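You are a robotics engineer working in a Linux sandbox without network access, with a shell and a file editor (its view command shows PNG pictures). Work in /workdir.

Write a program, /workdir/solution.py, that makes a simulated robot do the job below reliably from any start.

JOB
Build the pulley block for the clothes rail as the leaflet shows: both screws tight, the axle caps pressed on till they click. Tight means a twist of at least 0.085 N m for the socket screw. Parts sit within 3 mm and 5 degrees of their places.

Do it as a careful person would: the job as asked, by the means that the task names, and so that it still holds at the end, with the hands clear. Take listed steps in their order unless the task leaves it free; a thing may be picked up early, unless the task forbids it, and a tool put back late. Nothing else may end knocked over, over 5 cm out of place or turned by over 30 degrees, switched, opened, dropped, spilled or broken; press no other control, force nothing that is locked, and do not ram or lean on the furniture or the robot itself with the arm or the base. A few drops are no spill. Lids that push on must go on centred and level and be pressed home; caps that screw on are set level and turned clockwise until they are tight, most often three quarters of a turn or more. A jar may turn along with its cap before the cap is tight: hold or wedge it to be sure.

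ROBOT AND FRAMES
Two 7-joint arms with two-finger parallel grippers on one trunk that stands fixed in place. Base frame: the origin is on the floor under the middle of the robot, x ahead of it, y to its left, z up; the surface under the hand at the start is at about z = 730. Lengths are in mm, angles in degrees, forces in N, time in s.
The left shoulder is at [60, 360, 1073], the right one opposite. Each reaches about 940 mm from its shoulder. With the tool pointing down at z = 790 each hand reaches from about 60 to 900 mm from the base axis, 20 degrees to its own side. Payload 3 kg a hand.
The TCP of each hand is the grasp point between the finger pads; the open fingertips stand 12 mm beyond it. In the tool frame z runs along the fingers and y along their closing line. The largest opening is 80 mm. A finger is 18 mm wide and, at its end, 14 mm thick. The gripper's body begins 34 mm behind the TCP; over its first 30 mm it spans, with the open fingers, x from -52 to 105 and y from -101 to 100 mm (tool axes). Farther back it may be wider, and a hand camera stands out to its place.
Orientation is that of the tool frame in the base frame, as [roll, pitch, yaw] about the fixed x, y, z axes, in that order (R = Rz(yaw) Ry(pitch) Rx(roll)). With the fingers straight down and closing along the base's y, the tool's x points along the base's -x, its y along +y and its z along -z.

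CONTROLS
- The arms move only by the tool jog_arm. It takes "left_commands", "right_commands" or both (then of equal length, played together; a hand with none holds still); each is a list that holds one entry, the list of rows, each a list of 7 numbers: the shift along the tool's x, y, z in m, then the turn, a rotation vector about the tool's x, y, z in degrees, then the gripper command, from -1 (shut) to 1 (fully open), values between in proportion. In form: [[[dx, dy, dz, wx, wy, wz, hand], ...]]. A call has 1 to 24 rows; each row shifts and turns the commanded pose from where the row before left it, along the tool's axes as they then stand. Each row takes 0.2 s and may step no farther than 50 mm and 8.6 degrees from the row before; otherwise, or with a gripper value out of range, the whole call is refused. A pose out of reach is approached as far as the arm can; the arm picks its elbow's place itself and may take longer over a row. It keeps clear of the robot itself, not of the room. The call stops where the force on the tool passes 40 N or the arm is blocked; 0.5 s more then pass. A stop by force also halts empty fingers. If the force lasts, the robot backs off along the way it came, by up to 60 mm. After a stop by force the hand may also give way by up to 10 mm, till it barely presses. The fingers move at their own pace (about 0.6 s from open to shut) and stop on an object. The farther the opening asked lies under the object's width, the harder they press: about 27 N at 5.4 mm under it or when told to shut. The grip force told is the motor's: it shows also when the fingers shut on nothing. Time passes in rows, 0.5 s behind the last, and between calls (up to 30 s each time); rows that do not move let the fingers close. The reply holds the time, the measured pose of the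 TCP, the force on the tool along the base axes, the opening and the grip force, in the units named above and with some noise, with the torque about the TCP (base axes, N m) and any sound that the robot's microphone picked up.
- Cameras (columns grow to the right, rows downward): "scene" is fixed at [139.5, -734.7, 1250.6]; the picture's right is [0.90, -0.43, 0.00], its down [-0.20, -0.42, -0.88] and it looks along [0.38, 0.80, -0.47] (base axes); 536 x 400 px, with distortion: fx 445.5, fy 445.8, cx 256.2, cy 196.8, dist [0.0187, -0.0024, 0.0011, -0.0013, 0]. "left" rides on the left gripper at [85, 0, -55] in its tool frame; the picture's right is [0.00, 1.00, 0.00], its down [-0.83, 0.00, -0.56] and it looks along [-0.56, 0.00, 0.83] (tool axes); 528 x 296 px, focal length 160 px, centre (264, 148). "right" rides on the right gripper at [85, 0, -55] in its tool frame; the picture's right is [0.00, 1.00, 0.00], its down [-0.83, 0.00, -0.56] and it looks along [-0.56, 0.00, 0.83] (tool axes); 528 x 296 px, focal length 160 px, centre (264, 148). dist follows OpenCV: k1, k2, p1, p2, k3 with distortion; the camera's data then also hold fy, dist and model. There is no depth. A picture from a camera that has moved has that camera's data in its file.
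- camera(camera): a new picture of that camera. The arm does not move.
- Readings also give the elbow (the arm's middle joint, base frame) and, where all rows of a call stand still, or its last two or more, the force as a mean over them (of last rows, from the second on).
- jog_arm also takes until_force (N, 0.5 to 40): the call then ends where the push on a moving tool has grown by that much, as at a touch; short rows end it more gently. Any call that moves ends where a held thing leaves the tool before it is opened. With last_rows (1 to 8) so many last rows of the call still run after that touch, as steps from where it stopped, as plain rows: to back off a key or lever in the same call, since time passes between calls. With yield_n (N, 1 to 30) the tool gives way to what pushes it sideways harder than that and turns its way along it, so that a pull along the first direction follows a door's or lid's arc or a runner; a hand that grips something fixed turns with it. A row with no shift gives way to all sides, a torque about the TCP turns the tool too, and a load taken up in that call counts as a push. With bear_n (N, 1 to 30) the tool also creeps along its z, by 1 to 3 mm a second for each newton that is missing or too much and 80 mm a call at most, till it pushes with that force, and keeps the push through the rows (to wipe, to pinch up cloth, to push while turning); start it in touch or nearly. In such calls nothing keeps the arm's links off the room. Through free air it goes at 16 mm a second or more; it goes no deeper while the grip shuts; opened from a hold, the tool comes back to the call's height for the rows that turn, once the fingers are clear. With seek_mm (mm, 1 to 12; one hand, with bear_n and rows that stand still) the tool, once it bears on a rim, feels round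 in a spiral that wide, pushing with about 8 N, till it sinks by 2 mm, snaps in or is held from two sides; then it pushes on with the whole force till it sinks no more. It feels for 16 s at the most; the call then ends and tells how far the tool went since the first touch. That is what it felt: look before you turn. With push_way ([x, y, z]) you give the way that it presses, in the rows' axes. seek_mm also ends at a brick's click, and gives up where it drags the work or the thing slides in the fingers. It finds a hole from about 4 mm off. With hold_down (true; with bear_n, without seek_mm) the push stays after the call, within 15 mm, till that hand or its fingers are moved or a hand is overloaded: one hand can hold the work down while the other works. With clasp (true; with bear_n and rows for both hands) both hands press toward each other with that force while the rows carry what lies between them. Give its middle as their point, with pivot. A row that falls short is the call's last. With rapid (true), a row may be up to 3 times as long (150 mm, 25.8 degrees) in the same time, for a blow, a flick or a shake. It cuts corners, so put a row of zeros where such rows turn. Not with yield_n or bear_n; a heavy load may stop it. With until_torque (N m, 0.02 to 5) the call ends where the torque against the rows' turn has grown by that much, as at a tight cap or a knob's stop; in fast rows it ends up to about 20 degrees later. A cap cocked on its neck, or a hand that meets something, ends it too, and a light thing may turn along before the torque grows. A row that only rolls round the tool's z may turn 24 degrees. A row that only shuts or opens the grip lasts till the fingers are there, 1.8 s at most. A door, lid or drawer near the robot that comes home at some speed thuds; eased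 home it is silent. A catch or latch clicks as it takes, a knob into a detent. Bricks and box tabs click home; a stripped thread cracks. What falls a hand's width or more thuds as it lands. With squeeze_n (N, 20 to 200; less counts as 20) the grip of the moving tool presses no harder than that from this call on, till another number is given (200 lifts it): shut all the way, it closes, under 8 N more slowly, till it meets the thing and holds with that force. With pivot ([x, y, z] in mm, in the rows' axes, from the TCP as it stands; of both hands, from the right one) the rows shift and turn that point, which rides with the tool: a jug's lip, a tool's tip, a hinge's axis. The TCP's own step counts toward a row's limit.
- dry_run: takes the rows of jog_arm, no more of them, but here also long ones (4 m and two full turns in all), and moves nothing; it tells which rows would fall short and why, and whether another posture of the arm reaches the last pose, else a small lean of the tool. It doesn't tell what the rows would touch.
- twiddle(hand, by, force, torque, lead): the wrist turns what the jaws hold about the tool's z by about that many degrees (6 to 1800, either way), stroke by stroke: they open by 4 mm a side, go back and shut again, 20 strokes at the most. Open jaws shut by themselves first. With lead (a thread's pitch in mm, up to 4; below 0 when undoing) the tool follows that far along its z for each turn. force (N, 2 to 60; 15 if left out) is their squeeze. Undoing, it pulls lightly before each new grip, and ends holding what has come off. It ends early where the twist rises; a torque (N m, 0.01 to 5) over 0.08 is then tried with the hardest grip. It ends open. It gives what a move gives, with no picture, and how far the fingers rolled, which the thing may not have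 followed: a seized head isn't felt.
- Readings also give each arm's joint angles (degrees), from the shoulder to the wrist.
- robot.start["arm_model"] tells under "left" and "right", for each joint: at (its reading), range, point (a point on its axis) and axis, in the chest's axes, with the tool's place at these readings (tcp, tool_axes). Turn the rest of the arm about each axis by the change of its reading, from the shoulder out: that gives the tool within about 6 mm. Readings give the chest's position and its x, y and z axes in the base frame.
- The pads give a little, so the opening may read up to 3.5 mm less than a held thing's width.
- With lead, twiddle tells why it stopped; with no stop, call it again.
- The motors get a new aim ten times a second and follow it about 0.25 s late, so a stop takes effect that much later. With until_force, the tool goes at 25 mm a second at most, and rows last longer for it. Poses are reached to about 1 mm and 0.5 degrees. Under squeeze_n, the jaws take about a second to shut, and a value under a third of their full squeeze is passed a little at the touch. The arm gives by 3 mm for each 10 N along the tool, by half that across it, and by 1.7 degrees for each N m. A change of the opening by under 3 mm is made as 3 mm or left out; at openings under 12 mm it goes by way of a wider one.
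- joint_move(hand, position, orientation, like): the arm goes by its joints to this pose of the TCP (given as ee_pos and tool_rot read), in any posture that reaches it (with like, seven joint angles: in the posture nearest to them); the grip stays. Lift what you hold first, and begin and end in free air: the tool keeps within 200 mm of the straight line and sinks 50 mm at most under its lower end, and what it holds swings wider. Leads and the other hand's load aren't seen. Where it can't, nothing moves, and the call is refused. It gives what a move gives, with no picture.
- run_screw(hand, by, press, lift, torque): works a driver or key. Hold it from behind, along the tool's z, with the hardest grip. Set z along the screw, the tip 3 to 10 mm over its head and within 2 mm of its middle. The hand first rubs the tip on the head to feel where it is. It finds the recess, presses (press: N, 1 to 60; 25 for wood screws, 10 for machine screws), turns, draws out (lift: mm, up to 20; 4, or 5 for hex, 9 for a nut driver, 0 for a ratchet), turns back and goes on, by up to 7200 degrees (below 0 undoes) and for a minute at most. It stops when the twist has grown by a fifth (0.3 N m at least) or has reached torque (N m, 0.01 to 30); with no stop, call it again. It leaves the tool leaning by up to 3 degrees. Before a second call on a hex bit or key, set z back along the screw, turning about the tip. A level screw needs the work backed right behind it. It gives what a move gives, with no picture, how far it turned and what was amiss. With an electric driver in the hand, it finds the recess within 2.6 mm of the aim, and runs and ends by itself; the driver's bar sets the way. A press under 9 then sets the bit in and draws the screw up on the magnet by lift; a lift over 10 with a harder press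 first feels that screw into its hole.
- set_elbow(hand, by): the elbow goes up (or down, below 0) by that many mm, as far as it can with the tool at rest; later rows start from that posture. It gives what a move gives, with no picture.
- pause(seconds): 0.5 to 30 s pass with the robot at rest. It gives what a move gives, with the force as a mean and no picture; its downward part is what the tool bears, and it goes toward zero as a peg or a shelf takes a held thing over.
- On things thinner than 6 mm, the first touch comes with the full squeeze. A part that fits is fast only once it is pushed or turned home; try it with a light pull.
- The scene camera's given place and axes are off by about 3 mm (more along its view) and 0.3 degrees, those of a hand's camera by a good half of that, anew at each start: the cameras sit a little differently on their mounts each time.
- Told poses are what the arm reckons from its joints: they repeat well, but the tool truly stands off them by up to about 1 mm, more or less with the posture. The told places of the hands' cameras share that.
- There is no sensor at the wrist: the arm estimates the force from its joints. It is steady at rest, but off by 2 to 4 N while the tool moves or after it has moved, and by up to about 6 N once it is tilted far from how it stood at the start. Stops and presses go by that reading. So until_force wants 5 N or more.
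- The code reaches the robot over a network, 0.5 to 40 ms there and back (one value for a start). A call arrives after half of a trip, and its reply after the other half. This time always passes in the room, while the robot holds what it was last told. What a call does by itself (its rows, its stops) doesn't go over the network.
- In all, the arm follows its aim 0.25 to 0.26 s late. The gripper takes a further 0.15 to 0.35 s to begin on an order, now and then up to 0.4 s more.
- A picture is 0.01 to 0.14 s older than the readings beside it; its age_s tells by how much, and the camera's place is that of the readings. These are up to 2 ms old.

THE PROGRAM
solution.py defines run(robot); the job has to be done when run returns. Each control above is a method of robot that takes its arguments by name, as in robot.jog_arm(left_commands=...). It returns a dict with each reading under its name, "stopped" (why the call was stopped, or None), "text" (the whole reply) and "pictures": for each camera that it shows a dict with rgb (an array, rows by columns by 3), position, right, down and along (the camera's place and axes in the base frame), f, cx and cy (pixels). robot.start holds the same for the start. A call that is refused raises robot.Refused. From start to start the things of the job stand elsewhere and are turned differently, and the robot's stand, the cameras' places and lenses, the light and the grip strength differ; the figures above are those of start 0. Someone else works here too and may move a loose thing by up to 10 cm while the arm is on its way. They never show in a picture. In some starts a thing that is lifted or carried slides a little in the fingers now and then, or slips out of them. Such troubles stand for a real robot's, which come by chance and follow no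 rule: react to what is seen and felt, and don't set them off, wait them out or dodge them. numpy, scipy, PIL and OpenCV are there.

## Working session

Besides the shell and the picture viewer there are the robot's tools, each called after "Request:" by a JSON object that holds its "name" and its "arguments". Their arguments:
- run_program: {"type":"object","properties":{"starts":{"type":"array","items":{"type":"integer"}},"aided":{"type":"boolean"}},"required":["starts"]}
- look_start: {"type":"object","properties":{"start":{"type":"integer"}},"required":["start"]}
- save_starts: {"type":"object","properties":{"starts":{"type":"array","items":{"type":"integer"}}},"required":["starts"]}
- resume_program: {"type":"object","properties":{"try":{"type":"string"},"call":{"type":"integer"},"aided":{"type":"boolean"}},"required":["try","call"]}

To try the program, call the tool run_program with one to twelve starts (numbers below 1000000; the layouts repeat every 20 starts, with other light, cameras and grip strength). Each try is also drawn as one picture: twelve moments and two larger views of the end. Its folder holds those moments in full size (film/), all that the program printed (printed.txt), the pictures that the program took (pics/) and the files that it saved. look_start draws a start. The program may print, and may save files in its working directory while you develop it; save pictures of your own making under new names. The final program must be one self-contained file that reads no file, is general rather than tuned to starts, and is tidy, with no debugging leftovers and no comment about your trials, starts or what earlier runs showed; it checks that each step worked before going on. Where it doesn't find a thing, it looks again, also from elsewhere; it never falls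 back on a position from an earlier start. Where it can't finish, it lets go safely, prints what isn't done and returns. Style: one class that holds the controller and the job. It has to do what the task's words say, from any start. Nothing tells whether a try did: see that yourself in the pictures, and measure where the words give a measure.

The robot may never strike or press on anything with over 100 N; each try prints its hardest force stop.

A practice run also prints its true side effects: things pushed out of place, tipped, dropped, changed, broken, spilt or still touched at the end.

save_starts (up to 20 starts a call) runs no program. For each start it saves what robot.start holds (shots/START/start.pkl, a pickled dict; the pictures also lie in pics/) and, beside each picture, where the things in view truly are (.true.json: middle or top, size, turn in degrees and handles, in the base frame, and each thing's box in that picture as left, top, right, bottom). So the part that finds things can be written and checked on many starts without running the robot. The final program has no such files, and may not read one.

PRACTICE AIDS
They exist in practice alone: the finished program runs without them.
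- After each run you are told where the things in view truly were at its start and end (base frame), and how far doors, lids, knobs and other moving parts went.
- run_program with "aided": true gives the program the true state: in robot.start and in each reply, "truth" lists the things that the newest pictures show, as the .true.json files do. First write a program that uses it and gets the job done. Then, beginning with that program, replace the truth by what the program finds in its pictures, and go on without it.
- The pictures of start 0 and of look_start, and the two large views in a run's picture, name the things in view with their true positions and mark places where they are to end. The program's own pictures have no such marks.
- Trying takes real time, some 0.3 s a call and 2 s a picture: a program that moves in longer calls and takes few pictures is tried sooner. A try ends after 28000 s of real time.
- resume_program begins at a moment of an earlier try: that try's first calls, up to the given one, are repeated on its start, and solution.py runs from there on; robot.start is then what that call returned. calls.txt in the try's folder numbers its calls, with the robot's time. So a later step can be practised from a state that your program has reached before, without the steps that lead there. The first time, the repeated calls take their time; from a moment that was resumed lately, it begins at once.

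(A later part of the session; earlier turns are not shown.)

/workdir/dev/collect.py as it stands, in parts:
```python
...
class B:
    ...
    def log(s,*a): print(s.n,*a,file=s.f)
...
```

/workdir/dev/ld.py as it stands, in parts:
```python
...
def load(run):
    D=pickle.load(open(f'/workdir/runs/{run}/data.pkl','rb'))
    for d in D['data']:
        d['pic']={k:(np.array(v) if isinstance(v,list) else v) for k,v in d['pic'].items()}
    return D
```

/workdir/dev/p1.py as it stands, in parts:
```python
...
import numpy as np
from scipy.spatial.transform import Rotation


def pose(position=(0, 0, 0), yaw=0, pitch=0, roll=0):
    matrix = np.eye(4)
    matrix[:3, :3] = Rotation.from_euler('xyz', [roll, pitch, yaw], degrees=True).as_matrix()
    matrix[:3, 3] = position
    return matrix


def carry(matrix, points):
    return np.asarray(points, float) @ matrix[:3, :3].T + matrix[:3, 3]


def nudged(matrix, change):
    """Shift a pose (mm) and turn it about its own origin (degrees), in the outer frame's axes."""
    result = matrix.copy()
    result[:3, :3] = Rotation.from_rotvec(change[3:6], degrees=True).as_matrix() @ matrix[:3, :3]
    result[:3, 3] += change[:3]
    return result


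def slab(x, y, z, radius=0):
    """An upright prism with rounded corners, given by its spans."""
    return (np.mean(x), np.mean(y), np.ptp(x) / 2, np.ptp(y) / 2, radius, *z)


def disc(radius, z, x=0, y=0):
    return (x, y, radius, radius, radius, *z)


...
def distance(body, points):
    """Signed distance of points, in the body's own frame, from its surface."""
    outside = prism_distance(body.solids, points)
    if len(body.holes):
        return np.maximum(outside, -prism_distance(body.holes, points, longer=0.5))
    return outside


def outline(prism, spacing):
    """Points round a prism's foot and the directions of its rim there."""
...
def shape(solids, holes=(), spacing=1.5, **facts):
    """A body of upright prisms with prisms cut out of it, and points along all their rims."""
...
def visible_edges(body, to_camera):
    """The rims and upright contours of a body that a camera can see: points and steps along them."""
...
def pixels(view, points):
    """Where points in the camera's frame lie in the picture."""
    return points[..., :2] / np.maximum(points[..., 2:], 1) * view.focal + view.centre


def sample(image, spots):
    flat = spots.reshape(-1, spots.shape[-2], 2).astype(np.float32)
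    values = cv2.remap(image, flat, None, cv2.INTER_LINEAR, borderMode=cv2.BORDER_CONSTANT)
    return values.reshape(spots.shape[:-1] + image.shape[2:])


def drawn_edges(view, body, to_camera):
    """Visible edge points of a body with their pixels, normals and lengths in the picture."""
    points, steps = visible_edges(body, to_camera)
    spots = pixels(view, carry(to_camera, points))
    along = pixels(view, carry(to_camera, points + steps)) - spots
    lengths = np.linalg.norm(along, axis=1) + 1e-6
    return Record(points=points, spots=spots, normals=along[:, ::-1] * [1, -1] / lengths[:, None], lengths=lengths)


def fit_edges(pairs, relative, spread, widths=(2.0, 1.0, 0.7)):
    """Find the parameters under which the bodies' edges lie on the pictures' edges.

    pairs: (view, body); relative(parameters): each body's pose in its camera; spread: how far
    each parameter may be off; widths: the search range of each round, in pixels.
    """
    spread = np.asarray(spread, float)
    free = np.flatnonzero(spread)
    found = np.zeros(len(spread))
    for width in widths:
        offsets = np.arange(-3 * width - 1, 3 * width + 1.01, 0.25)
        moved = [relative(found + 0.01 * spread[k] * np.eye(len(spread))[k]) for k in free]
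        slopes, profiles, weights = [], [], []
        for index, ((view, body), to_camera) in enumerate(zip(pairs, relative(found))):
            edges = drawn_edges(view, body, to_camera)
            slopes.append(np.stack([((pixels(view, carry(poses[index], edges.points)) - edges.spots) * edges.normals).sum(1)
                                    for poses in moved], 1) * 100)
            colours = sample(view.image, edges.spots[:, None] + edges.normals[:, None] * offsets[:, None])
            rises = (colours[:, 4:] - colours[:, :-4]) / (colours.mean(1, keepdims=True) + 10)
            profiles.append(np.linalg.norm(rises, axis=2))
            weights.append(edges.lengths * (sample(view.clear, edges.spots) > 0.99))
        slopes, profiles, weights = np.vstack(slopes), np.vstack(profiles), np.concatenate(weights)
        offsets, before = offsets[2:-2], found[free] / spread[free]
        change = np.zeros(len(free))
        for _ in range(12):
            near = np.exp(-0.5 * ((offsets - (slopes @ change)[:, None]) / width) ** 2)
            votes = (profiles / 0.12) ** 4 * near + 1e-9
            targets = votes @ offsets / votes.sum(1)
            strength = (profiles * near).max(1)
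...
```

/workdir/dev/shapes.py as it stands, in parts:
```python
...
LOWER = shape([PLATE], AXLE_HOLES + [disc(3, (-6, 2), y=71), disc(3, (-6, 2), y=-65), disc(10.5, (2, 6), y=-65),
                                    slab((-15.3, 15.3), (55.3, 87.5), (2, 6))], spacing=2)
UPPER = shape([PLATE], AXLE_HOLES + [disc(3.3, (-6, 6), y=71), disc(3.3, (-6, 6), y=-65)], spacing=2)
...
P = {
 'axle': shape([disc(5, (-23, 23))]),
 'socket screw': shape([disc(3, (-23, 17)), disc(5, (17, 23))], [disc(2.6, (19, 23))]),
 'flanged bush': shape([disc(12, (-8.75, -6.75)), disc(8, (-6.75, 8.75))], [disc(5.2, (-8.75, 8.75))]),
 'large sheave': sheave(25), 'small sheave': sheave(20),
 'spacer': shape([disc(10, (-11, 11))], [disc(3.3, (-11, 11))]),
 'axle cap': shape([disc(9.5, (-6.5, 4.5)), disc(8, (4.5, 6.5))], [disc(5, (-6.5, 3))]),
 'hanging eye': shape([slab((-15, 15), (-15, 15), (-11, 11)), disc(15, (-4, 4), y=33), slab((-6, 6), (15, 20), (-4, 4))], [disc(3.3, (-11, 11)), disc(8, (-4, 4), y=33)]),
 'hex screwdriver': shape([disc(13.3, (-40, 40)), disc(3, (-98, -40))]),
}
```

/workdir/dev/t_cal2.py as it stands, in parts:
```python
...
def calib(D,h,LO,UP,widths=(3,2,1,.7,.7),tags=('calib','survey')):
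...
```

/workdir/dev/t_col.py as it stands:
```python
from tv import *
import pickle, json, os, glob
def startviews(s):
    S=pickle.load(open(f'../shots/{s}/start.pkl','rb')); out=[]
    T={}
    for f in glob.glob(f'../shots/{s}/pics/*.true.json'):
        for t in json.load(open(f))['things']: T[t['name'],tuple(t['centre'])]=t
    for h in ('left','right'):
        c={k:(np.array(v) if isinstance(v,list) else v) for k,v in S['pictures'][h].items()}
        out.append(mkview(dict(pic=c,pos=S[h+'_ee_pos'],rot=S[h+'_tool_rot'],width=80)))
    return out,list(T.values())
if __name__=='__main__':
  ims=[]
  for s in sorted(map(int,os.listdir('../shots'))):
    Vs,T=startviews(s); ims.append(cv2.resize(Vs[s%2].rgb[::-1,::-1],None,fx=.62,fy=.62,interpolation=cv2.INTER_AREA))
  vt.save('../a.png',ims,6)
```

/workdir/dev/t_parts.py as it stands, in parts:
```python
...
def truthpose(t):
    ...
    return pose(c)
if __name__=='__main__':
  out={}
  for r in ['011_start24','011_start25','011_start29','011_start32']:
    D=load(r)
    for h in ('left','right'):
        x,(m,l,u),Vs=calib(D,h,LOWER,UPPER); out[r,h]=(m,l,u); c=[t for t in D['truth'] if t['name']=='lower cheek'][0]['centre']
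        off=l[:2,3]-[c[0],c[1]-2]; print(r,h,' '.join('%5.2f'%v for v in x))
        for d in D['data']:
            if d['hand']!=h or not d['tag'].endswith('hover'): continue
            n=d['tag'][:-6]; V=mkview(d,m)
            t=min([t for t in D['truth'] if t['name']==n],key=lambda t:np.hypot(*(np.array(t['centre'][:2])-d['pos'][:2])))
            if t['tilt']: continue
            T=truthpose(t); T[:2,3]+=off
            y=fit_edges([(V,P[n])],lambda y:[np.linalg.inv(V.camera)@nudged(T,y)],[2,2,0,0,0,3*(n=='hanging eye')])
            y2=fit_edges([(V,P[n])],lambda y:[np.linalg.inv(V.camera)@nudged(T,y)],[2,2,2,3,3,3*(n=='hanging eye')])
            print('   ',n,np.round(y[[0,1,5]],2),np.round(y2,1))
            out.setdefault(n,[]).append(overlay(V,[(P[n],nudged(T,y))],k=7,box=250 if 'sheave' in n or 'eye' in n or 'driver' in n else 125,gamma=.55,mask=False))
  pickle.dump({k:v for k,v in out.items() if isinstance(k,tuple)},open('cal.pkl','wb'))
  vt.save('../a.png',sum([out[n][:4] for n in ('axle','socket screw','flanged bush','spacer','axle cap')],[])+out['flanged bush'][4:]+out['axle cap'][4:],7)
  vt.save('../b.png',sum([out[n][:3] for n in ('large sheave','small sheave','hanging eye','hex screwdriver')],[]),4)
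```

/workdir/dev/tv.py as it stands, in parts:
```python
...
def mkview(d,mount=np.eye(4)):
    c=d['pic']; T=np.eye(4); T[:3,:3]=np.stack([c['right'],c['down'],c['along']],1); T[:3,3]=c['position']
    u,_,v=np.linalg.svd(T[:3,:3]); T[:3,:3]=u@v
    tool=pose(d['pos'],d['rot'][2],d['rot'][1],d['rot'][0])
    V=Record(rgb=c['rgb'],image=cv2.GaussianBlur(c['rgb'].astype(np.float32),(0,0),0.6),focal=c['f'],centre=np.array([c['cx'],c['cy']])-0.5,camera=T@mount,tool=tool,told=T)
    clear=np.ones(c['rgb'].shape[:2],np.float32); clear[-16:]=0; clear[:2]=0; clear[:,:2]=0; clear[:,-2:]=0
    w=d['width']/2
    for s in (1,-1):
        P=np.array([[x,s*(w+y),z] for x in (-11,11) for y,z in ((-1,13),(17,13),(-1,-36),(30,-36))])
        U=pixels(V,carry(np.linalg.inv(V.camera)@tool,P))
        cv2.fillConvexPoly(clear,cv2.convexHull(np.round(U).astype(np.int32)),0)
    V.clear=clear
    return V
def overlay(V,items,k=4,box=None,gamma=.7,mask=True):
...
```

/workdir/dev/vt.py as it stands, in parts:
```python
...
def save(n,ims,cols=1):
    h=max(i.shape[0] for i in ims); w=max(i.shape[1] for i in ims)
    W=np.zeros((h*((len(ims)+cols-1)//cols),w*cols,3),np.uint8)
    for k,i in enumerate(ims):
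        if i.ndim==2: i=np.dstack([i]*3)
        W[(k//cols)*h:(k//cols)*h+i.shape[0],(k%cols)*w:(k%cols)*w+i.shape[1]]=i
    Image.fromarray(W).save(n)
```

View /workdir/a.png

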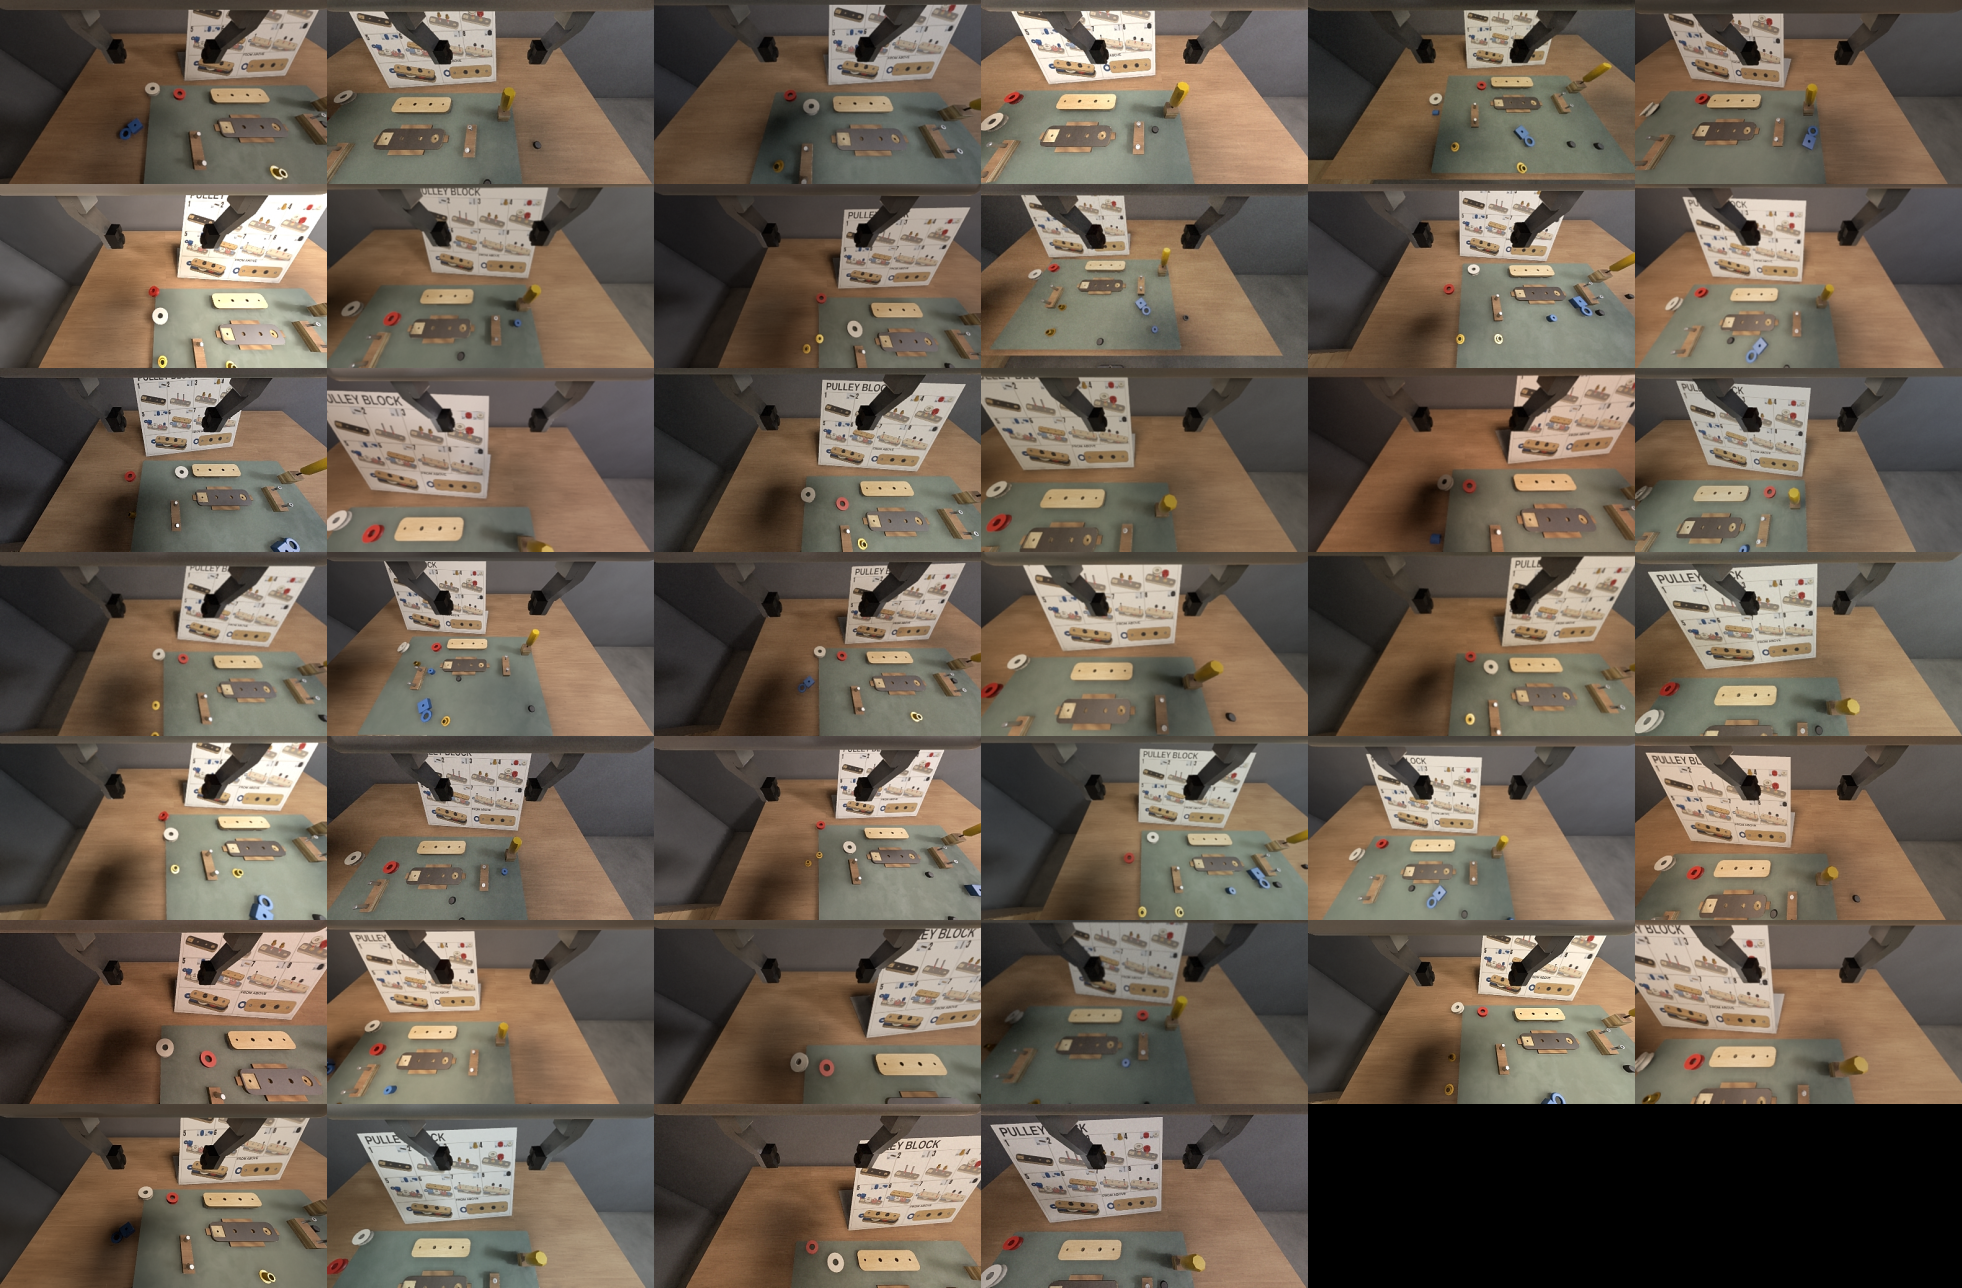

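```bash
cd /workdir/dev && cat > t_col2.py <<'E'
from t_col import *
from shapes import *
from t_parts import truthpose
import matplotlib; matplotlib.use('Agg'); import matplotlib.pyplot as plt
data={}
def add(V,T):
    c=[t for t in T if t['name']=='lower cheek'][0]['centre']; F=pose((c[0],c[1]-2,0)); C=np.linalg.inv(V.camera)
    L=np.log(V.image+6)
    g=np.array([[x,y,742] for x in range(-200,150,10) for y in range(-280,281,10)]); u=pixels(V,carry(C@F,g)); ok=sample(V.clear,u)>.99
    b=sample(L,u)[ok]; ref=np.median(b-b[:,1:2],0); L=L-ref
    med=np.log(cv2.medianBlur(V.rgb[...,1].copy(),41)+6.)
    ft=np.dstack([L[...,0]-L[...,1],L[...,2]-L[...,1],L[...,1]-med]).astype(np.float32)
    def put(n,u,k=12):
        ok=sample(V.clear,u)>.99; f=sample(ft,u)[ok]
        if len(f): data.setdefault(n,[]).append(f[np.random.randint(len(f),size=k)])
    def free(g):
        W=carry(F,g); return g[np.min([np.hypot(*(W[:,:2]-t['centre'][:2]).T)-max(t['size'][:2])/2-30-(t['size'][2]>40)*40 for t in T if 'pulley' not in t['name']],0)>0]
    put('board',pixels(V,carry(C@F,free(g))),60)
    g=np.array([[x,s*y,730] for x in range(-200,150,10) for y in range(305,420,10) for s in (1,-1)]); put('table',pixels(V,carry(C@F,free(g))),60)
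    for t in T:
        n=t['name']
        if n in P and not t['tilt'] and n not in('axle','socket screw','hex screwdriver'):
            q=np.random.uniform(-25,25,(6000,3)); q=q[distance(P[n],q)<-1]
            put(n,pixels(V,carry(C@truthpose(t),q)))
for s in sorted(map(int,os.listdir('../shots'))):
    Vs,T=startviews(s)
    for V in Vs: add(V,T)
for r in ['011_start24','011_start25','011_start29']:
    D=load(r)
    for d in D['data']:
        if d['tag']=='survey' or 'high' in d['tag']: add(mkview(d),D['truth'])
col={'board':'g','table':'peru','flanged bush':'gold','large sheave':'c','small sheave':'r','spacer':'b','hanging eye':'navy','axle cap':'k'}
fig,ax=plt.subplots(1,2,figsize=(19,10))
for n,c in col.items():
    f=np.vstack(data[n]); ax[0].scatter(f[:,0],f[:,1],s=4,c=c); ax[1].scatter(f[:,0]-f[:,1],f[:,2],s=4,c=c)
for a in ax: a.grid()
ax[0].set_xlabel('r-g');ax[0].set_ylabel('b-g');ax[1].set_xlabel('r-b');ax[1].set_ylabel('rel bright');plt.tight_layout();plt.savefig('../a.png',dpi=90)
E
python t_col2.py
```

```text
Traceback (most recent call last):
  File "/workdir/dev/t_col2.py", line 4, in <module>
    import matplotlib; matplotlib.use('Agg'); import matplotlib.pyplot as plt
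    ^^^^^^^^^^^^^^^^^
ModuleNotFoundError: No module named 'matplotlib'
```

View /workdir/a.png

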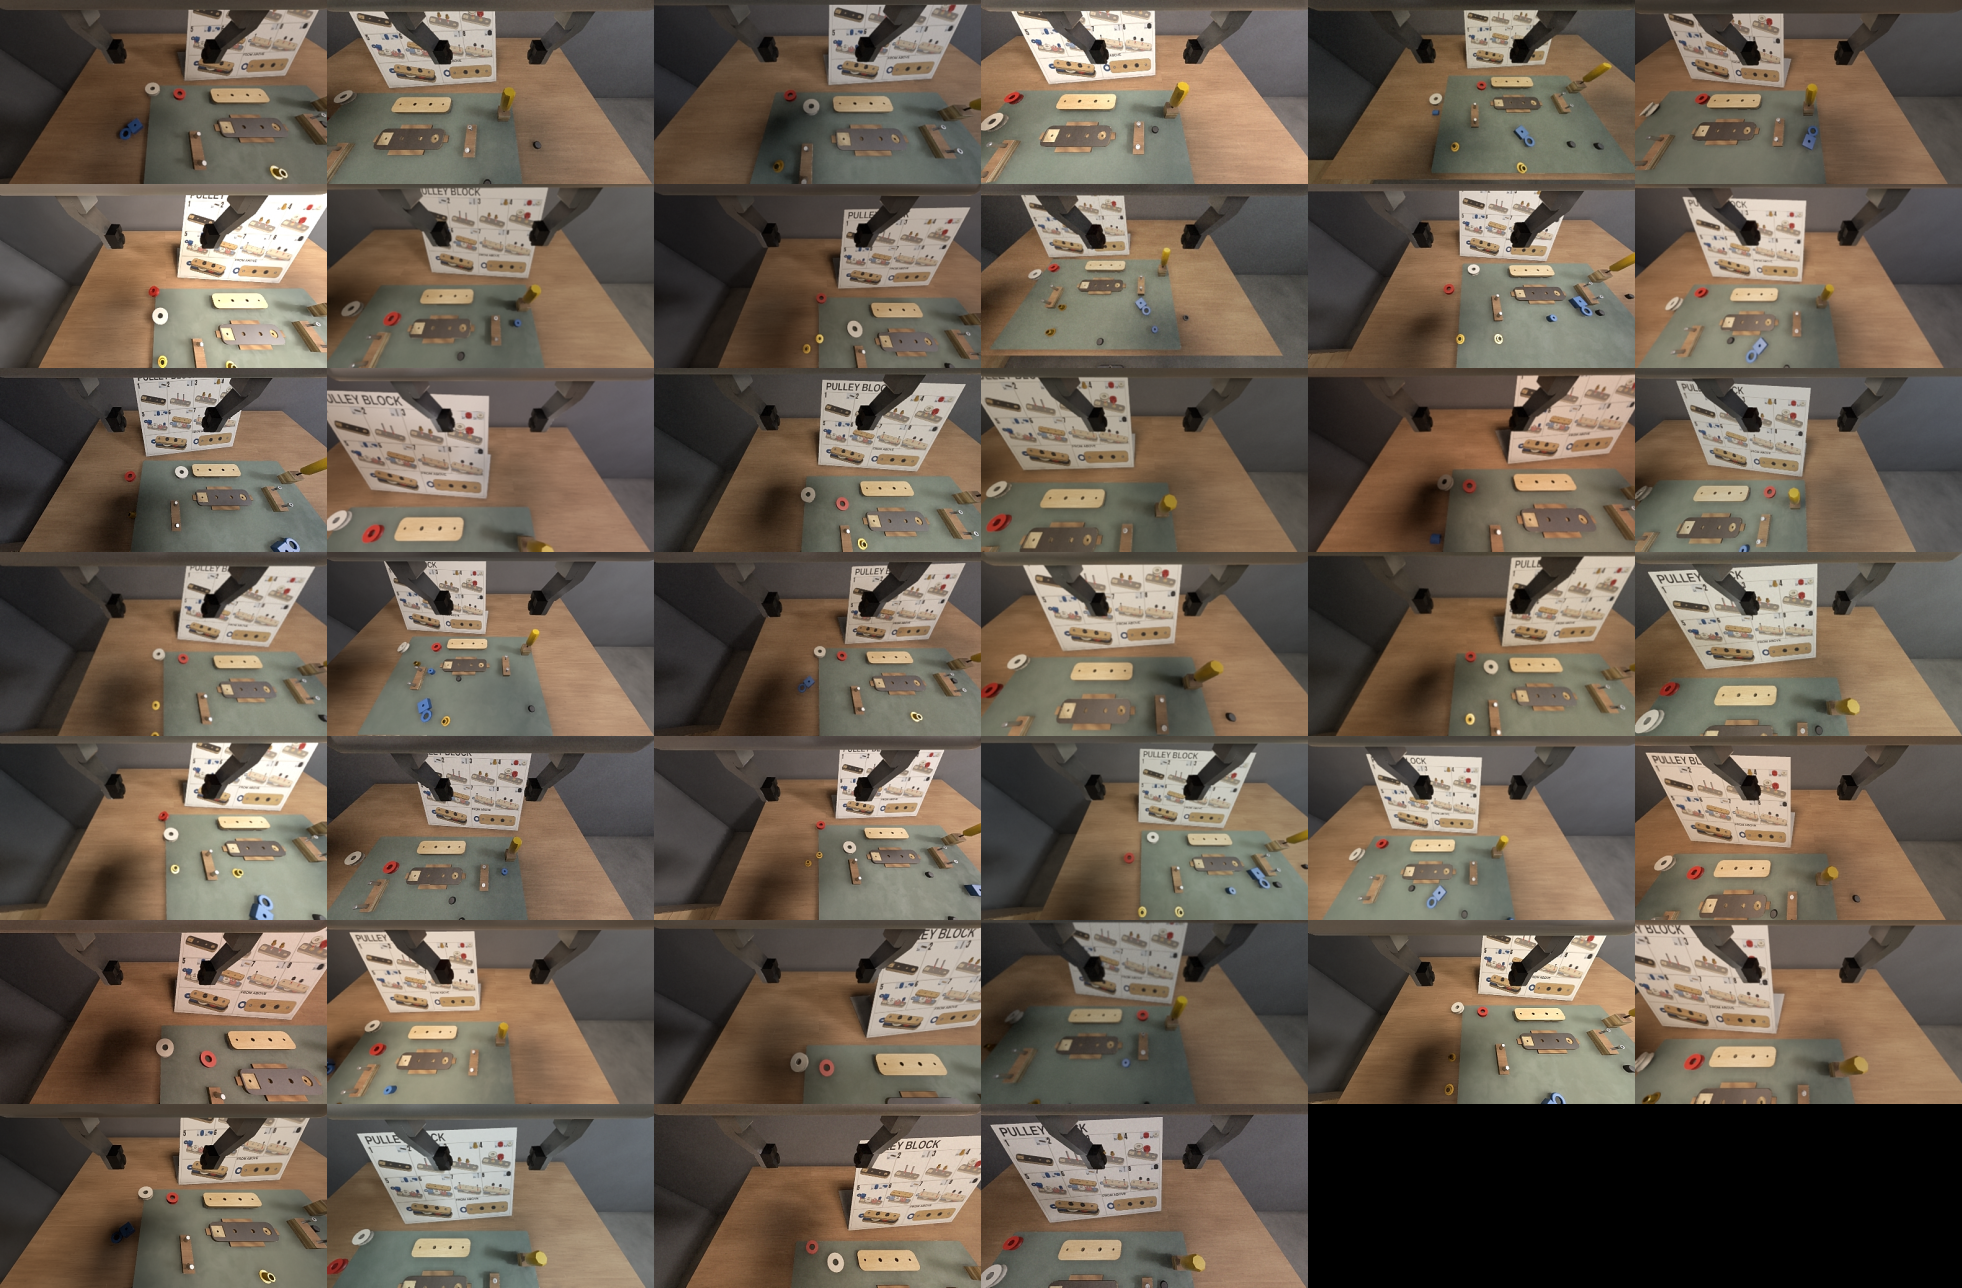

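```bash
cd /workdir/dev && python - <<'E'
s=open('t_col2.py').read()
s=s.replace("import matplotlib; matplotlib.use('Agg'); import matplotlib.pyplot as plt\n","")
s=s[:s.index("col={")]+'''
col={'board':(0,160,0),'table':(180,110,60),'flanged bush':(240,200,0),'large sheave':(0,200,220),'small sheave':(255,0,0),'spacer':(0,0,255),'hanging eye':(90,0,200),'axle cap':(0,0,0)}
ims=[]
for fn,(x0,x1,y0,y1) in ((lambda f:(f[:,0],f[:,1]),(-.8,1.4,-1.2,1.0)),(lambda f:(f[:,0]-f[:,1],f[:,2]),(-1,1.2,-1.4,.8))):
    im=np.full((770,770,3),255,np.uint8); tx=lambda x,y:(int((x-x0)*350),int((y1-y)*350))
    for v in np.arange(-1.4,1.5,.2):
        cv2.line(im,tx(v,y0),tx(v,y1),(215,)*3); cv2.line(im,tx(x0,v),tx(x1,v),(215,)*3); cv2.putText(im,'%.1f'%v,tx(v,y0+.02),0,.4,0); cv2.putText(im,'%.1f'%v,tx(x0,v),0,.4,0)
    for n,c in col.items():
        for x,y in zip(*fn(np.vstack(data[n]))): cv2.circle(im,tx(x,y),1,c,-1)
    ims.append(im)
vt.save('../a.png',ims,2)
'''
open('t_col2.py','w').write(s)
E
python t_col2.py && echo ok
```

```text
ok
```

View /workdir/a.png

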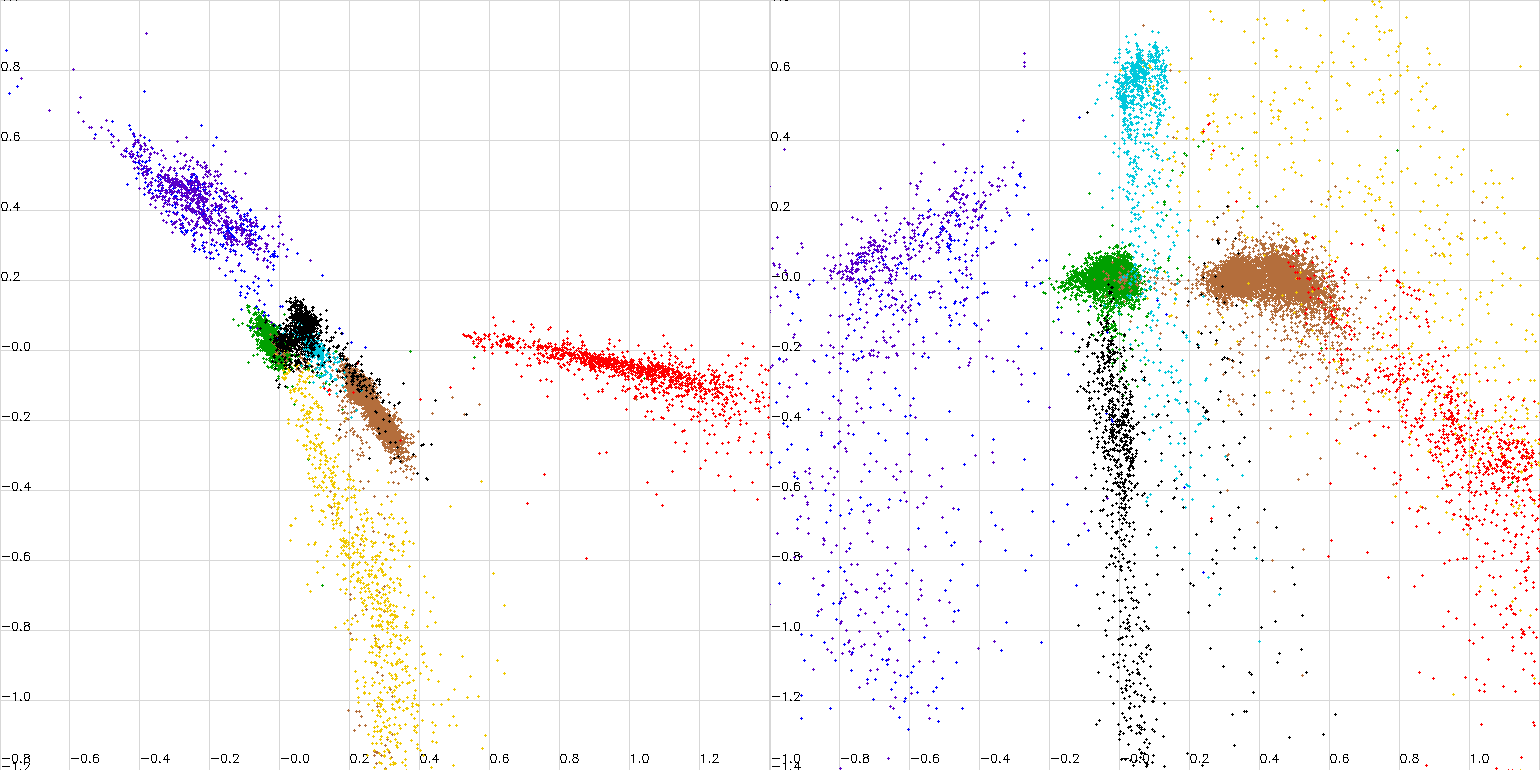

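```bash
cd /workdir/dev && python - <<'E'
s=open('p1.py').read()
a=s.index("def drawn_edges"); b=s.index("def fit_edges")
s=s[:a]+'''def heights_at(terrain, points):
    rows = np.clip(np.rint(points[..., 0]).astype(int), 0, terrain.shape[0] - 1)
    columns = np.clip(np.rint(points[..., 1]).astype(int) + terrain.shape[1] // 2, 0, terrain.shape[1] - 1)
    return terrain[rows, columns]


def prism_corners(prism):
    foot = outline(prism, 3)[0]
    return np.vstack([foot, foot + [0, 0, prism[6] - prism[5]]])


def stamp(terrain, body, place):
    """Raise the terrain, a map of heights with a cell for each square millimetre, to cover a body."""
    for prism in body.solids:
        points = carry(place, prism_corners(prism))
        cells = np.rint(points[:, 1::-1] + [terrain.shape[1] // 2, 0]).astype(np.int32)
        covered = cv2.fillConvexPoly(np.zeros(terrain.shape, np.uint8), cv2.convexHull(cells), 1) > 0
        terrain[covered] = np.maximum(terrain[covered], points[:, 2].max())


def hide(mask, view, points):
    """Blank the part of a picture that some points in the base frame enclose."""
    spots = pixels(view, carry(np.linalg.inv(view.camera), points))
    cv2.fillConvexPoly(mask, cv2.convexHull(np.clip(np.rint(spots), -4000, 4000).astype(np.int32)), 0)


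def drawn_edges(view, body, to_camera, terrain=None):
    """Visible edge points of a body with their pixels, normals and weights in the picture."""
    points, steps = visible_edges(body, to_camera)
    spots = pixels(view, carry(to_camera, points))
    along = pixels(view, carry(to_camera, points + steps)) - spots
    lengths = np.linalg.norm(along, axis=1) + 1e-6
    normals = along[:, ::-1] * [1, -1] / lengths[:, None]
    overlap = np.exp(-0.5 * cdist(spots, spots, 'sqeuclidean') / 1.2 ** 2) * (normals @ normals.T) ** 2 @ lengths
    weights = lengths / np.maximum(1, overlap / 3)
    if terrain is not None:
        world = carry(view.camera @ to_camera, points)
        rays = world[:, None] + (view.camera[:3, 3] - world)[:, None] * np.linspace(0.005, 0.6, 50)[:, None]
        weights = weights * (heights_at(terrain, rays) < rays[..., 2] + 2).all(1)
    return Record(points=points, spots=spots, normals=normals, weights=weights)


def ramp(values, low, high):
    return np.clip((values - low) / (high - low), 0, 1)


def colour_maps(view, board_colour):
    """How much each pixel looks like each of the parts' materials, judged against the board."""
    logs = np.log(view.image + 6) - board_colour
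    red, blue = logs[..., 0] - logs[..., 1], logs[..., 2] - logs[..., 1]
    window = int(np.clip(75 * view.focal / (view.camera[2, 3] - TABLE), 20, 100)) * 2 + 1
    around = np.log(cv2.medianBlur(view.image.astype(np.uint8), window) + 6.0) - board_colour
    bright = logs[..., 1] - around[..., 1]
    neutral = ramp(np.abs(red - blue), 0.4, 0.2) * ramp(np.abs(red + blue - 0.1), 0.3, 0.2)
    unlike = np.linalg.norm(logs - around - bright[..., None], axis=2)
    maps = {'red': ramp(red + blue, 0.25, 0.45) * ramp(red, 0.3, 0.5),
            'blue': ramp(blue, 0.14, 0.28),
            'yellow': np.maximum(ramp(red + blue, -0.05, -0.25), ramp(bright, 0.5, 0.8) * ramp(red + blue, 0.06, 0)),
            'white': ramp(bright, 0.15, 0.4) * neutral,
            'black': ramp(bright, -0.15, -0.45) * neutral,
            'steel': np.maximum(ramp(np.abs(bright), 0.1, 0.3), ramp(unlike, 0.05, 0.12)) * neutral,
            'wood': ramp(bright, 0.1, 0.3) * ramp(red - blue, 0.15, 0.25)}
    return {name: values.astype(np.float32) for name, values in maps.items()}


def edge_support(views, body, place, shifts=np.zeros((1, 3)), reach=1.0, terrain=None):
    """For each shift of a body, the share of its edges in view that the pictures show, and their length."""
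    shown, length = np.zeros(len(shifts)), np.zeros(len(shifts))
    for view in views:
        to_view = np.linalg.inv(view.camera)
        edges = drawn_edges(view, body, to_view @ place, terrain)
        spots = pixels(view, carry(to_view, carry(place, edges.points) + shifts[:, None]))
        sides = spots + reach * edges.normals, spots - reach * edges.normals
        first, second = (sample(view.image, side) for side in sides)
        contrast = (((first - second) / (first + second + 20)) ** 2).sum(-1)
        support = contrast / (contrast + 0.12 ** 2 * reach)
        if view.colours:
            support *= 0.5 + 0.5 * np.maximum(*(sample(view.colours[body.colour], side) for side in sides))
        weights = edges.weights * (sample(view.clear, spots) > 0.99)
        shown += (support * weights).sum(1)
        length += weights.sum(1)
    return shown / (length + 10), length


'''+s[b:]
s=s.replace("def fit_edges(pairs, relative, spread, widths=(2.0, 1.0, 0.7)):","def fit_edges(pairs, relative, spread, widths=(2.0, 1.0, 0.7), terrain=None):")
s=s.replace("edges = drawn_edges(view, body, to_camera)\n            slopes","edges = drawn_edges(view, body, to_camera, terrain)\n            slopes")
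s=s.replace("edges.lengths * (sample","edges.weights * (sample")
s=s.replace("colours = sample(view.image, edges","colours = sample(view.light, edges").replace("(colours.mean(1, keepdims=True) + 10)","(colours.mean(1, keepdims=True) + EPS) / GAM")
s=s.replace("from scipy.spatial.transform","from scipy.spatial.distance import cdist\nfrom scipy.spatial.transform")
s=s.replace("def pose(","TABLE, BOARD = 730, 742\nimport os\nGAM=float(os.environ.get('GAM',1)); EPS=10 if GAM==1 else 16**GAM\n\ndef pose(",1)
open('p1.py','w').write(s)
s=open('tv.py').read()
s=s.replace("    V.clear=clear\n","    V.clear=clear; V.colours=None; V.light=cv2.GaussianBlur(c['rgb'].astype(np.float32)**GAM,(0,0),0.6)\n")
open('tv.py','w').write(s)
s=open('t_parts.py').read()
s=s[:s.index("if __name__")]+'''if __name__=='__main__':
  out={}; res={}
  for r in ['011_start24','011_start25','011_start29','011_start32']:
    D=load(r)
    for h in ('left','right'):
        x,(m,l,u),Vs=calib(D,h,LOWER,UPPER); out[r,h]=(m,l,u); c=[t for t in D['truth'] if t['name']=='lower cheek'][0]['centre']
        off=l[:2,3]-[c[0],c[1]-2]; print(r,h,' '.join('%5.2f'%v for v in x))
        ds=[d for d in D['data'] if d['hand']==h]
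        for d0,d in zip(ds,ds[1:]):
            if not d['tag'].endswith('hover'): continue
            n=d['tag'][:-6]; V=mkview(d,m); Vs=[V]+([mkview(d0,m)] if d0['tag']==n+' high' else [])
            t=min([t for t in D['truth'] if t['name']==n],key=lambda t:np.hypot(*(np.array(t['centre'][:2])-d['pos'][:2])))
            if t['tilt']: continue
            T=truthpose(t); T[:2,3]+=off; ter=np.full((2,2),{'axle':762,'socket screw':762,'hex screwdriver':790}.get(n,0.))
            f=lambda Vs,sp: fit_edges([(V,P[n]) for V in Vs],lambda y:[np.linalg.inv(V.camera)@nudged(T,y) for V in Vs],sp,terrain=ter)
            y=f([V],[2,2,0,0,0,3*(n=='hanging eye')]); y1=f(Vs,[2,2,.5,0,0,3*(n=='hanging eye')]); y2=f(Vs,[2,2,2,3,3,3*(n=='hanging eye')]); y3=f([V],[2,2,4,0,0,3*(n=='hanging eye')])
            res.setdefault(n,[]).append(np.r_[y[:2],y1[:3],y2[:5],y3[2]])
  np.set_printoptions(linewidth=200,suppress=True)
  for n,v in res.items(): print('%16s'%n,np.round(np.mean(v,0),1),np.round(np.std(v,0),1))
  pickle.dump(out,open('cal.pkl','wb'))
'''
open('t_parts.py','w').write(s)
s=open('shapes.py').read()
s=s.replace("disc(15, (-4, 4), y=33), slab((-6, 6), (15, 20), (-4, 4))], [disc(3.3, (-11, 11)), disc(8, (-4, 4), y=33)]","disc(15, (-3.5, 3.5), y=32.5)], [disc(3.3, (-11, 11)), disc(8, (-3.5, 3.5), y=32.5)]")
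s=s.replace("disc(13.3, (-40, 40)), disc(3, (-98, -40))","disc(13.3, (-28, 35)), disc(11, (35, 40)), disc(8,(-40,-28)), disc(3, (-98, -40))")
open('shapes.py','w').write(s)
E
GAM=1 python t_parts.py; GAM=2.2 python t_parts.py
```

```text
011_start24 left -0.49 -2.49  2.36 -0.18  0.24  0.56  0.56  0.23 -0.10  0.42  0.17 -0.28  0.16
011_start24 right -0.58 -1.07  3.07  0.13 -0.03  0.17 -0.92 -1.29 -0.34 -0.83 -1.67 -0.40  0.12
011_start25 left  0.29  0.32 -1.59  0.00 -0.11  0.13 -1.11 -0.65  0.01 -1.03 -0.75 -0.02  0.11
011_start25 right  0.34 -0.94 -2.13 -0.05 -0.20 -0.29  0.97 -1.12  0.04  1.05 -0.92  0.11  0.19
011_start29 left -1.71  0.28  0.76 -0.09  0.00  0.56 -0.92 -0.14 -0.21 -0.94 -0.52 -0.25  0.07
011_start29 right -0.27 -0.65  1.16  0.30  0.00  0.13  1.19 -2.10 -0.24  1.31 -2.71 -0.30 -0.06
011_start32 left -2.03 -2.15  4.93  0.03 -0.01 -0.01  0.03  0.63 -0.05  0.16  0.58 -0.03  0.13
011_start32 right  0.61 -1.54 -3.94 -0.10  0.04  0.03 -0.89 -1.64 -0.01 -0.90 -1.69  0.03  0.12
            axle [-0.9 -0.3 -0.5 -0.3 -0.3  0.2 -0.5 -1.7 -0.7  1.1 -1.7] [0.3 0.3 0.4 0.3 0.2 0.3 0.5 0.2 0.9 0.8 0.3]
    flanged bush [-0.  -0.5  0.4 -0.4 -0.5  0.7 -0.4 -1.1  0.7  1.1 -1.4] [0.5 0.5 0.4 0.4 0.4 0.5 0.4 0.6 1.6 1.2 1.2]
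    large sheave [ 0.7 -0.9 -0.3 -0.5  1.4 -0.3 -0.5  1.6 -0.1 -0.5  1.7] [0.6 0.5 0.3 0.3 1.1 0.4 0.3 1.4 0.1 0.6 0.9]
    small sheave [ 0.2 -0.3  0.2 -0.3  0.1  0.4 -0.3 -0.   0.3 -1.3  0.7] [0.8 0.4 0.1 0.3 0.9 0.2 0.3 1.2 0.2 0.5 0.8]
     hanging eye [ 0.5 -0.8  0.6 -0.7 -0.2  1.1 -0.7 -0.7 -0.4 -3.2 -0.3] [0.8 0.9 0.5 0.7 0.6 0.9 0.7 0.4 1.4 3.7 1.4]
        axle cap [-0.3  0.2  0.1  0.2 -0.4  0.2  0.2 -0.8  1.4 -2.3 -2.5] [0.8 0.3 0.3 0.3 0.6 0.4 0.3 1.  0.8 2.5 0.4]
    socket screw [ 1.8  0.1  0.3  0.2 -0.1  0.3  0.1 -0.4 -0.1  0.3  0.1] [2.  0.6 0.2 0.4 0.2 0.2 0.6 0.8 0.6 1.  3. ]
 hex screwdriver [ 0.1  0.5  0.1  0.6 -0.   0.2  0.6 -0.7 -0.5  1.4  0.3] [0.3 0.3 0.4 0.3 0.3 0.5 0.3 0.8 0.2 0.4 1. ]
          spacer [-0.4 -0.   0.3 -0.1 -0.9  1.6 -0.1 -2.3  0.5 -4.  -3.9] [0.3 0.2 0.2 0.1 0.1 0.8 0.1 0.5 0.3 3.3 1.1]
011_start24 left -0.50 -2.50  2.40 -0.14  0.25  0.54  0.52  0.21 -0.11  0.53  0.16 -0.25  0.04
011_start24 right -0.59 -1.07  3.05  0.13 -0.04  0.16 -0.93 -1.31 -0.33 -0.78 -1.68 -0.39  0.08
011_start25 left  0.30  0.27 -1.52  0.03 -0.10  0.11 -1.14 -0.66  0.03 -0.93 -0.73 -0.01 -0.03
011_start25 right  0.33 -0.97 -2.10 -0.05 -0.20 -0.28  0.94 -1.12  0.01  1.11 -0.94  0.10  0.10
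011_start29 left -1.74  0.34  0.80 -0.05  0.01  0.55 -0.94 -0.15 -0.19 -0.88 -0.52 -0.24 -0.00
011_start29 right -0.32 -0.74  1.16  0.28  0.01  0.12  1.17 -2.16 -0.22  1.36 -2.69 -0.29 -0.11
011_start32 left -2.02 -2.18  4.93  0.03 -0.01 -0.02  0.02  0.63 -0.05  0.19  0.58 -0.04  0.10
011_start32 right  0.61 -1.56 -3.95 -0.11  0.03  0.03 -0.89 -1.63 -0.03 -0.87 -1.68  0.02  0.10
            axle [-0.9 -0.3 -0.8 -0.3 -0.2  0.2 -0.5 -1.6 -0.8  1.2 -1.3] [0.2 0.3 0.2 0.3 0.1 0.6 0.4 0.6 0.8 1.2 0.3]
    flanged bush [-0.1 -0.5  0.3 -0.4 -0.3  0.4 -0.4 -0.6  0.4  0.2  0.4] [0.5 0.6 0.4 0.4 0.4 0.5 0.4 0.6 1.3 1.1 1. ]
    large sheave [ 0.7 -0.8 -0.2 -0.5  1.2 -0.2 -0.5  1.5  0.1 -0.4  1.3] [0.6 0.5 0.2 0.3 1.  0.4 0.3 1.3 0.1 0.7 0.7]
    small sheave [ 0.2 -0.3  0.2 -0.3  0.2  0.4 -0.3 -0.1  0.4 -1.2  0.9] [0.8 0.3 0.2 0.3 0.9 0.2 0.3 1.2 0.2 0.3 0.8]
     hanging eye [ 0.7 -1.1  0.6 -0.7 -0.1  1.2 -0.6 -0.6 -0.7 -2.8 -0.2] [1.1 1.3 0.5 0.8 0.6 0.9 0.7 0.5 0.9 2.5 1.4]
        axle cap [-0.3  0.3 -0.1  0.2 -0.2 -0.1  0.2 -0.3  1.3 -1.6 -0.9] [0.7 0.3 0.3 0.3 0.6 0.5 0.3 1.  0.8 2.2 1. ]
    socket screw [ 1.8  0.1  0.4  0.2 -0.   0.5  0.1 -0.  -0.4 -0.5  0.1] [1.9 0.6 0.2 0.4 0.1 0.1 0.5 0.5 0.6 0.5 2.2]
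 hex screwdriver [ 0.3  0.5 -0.2  0.3  0.7 -1.2 -0.1  1.9 -0.2  0.5  2.1] [0.3 0.4 0.3 0.4 0.2 0.7 0.2 1.9 0.3 0.8 1.5]
          spacer [-0.5 -0.1  0.1 -0.1 -0.8  1.2 -0.1 -2.   0.4 -3.4 -2.5] [0.2 0.1 0.1 0.1 0.1 0.6 0.1 0.4 0.4 2.8 1. ]
```

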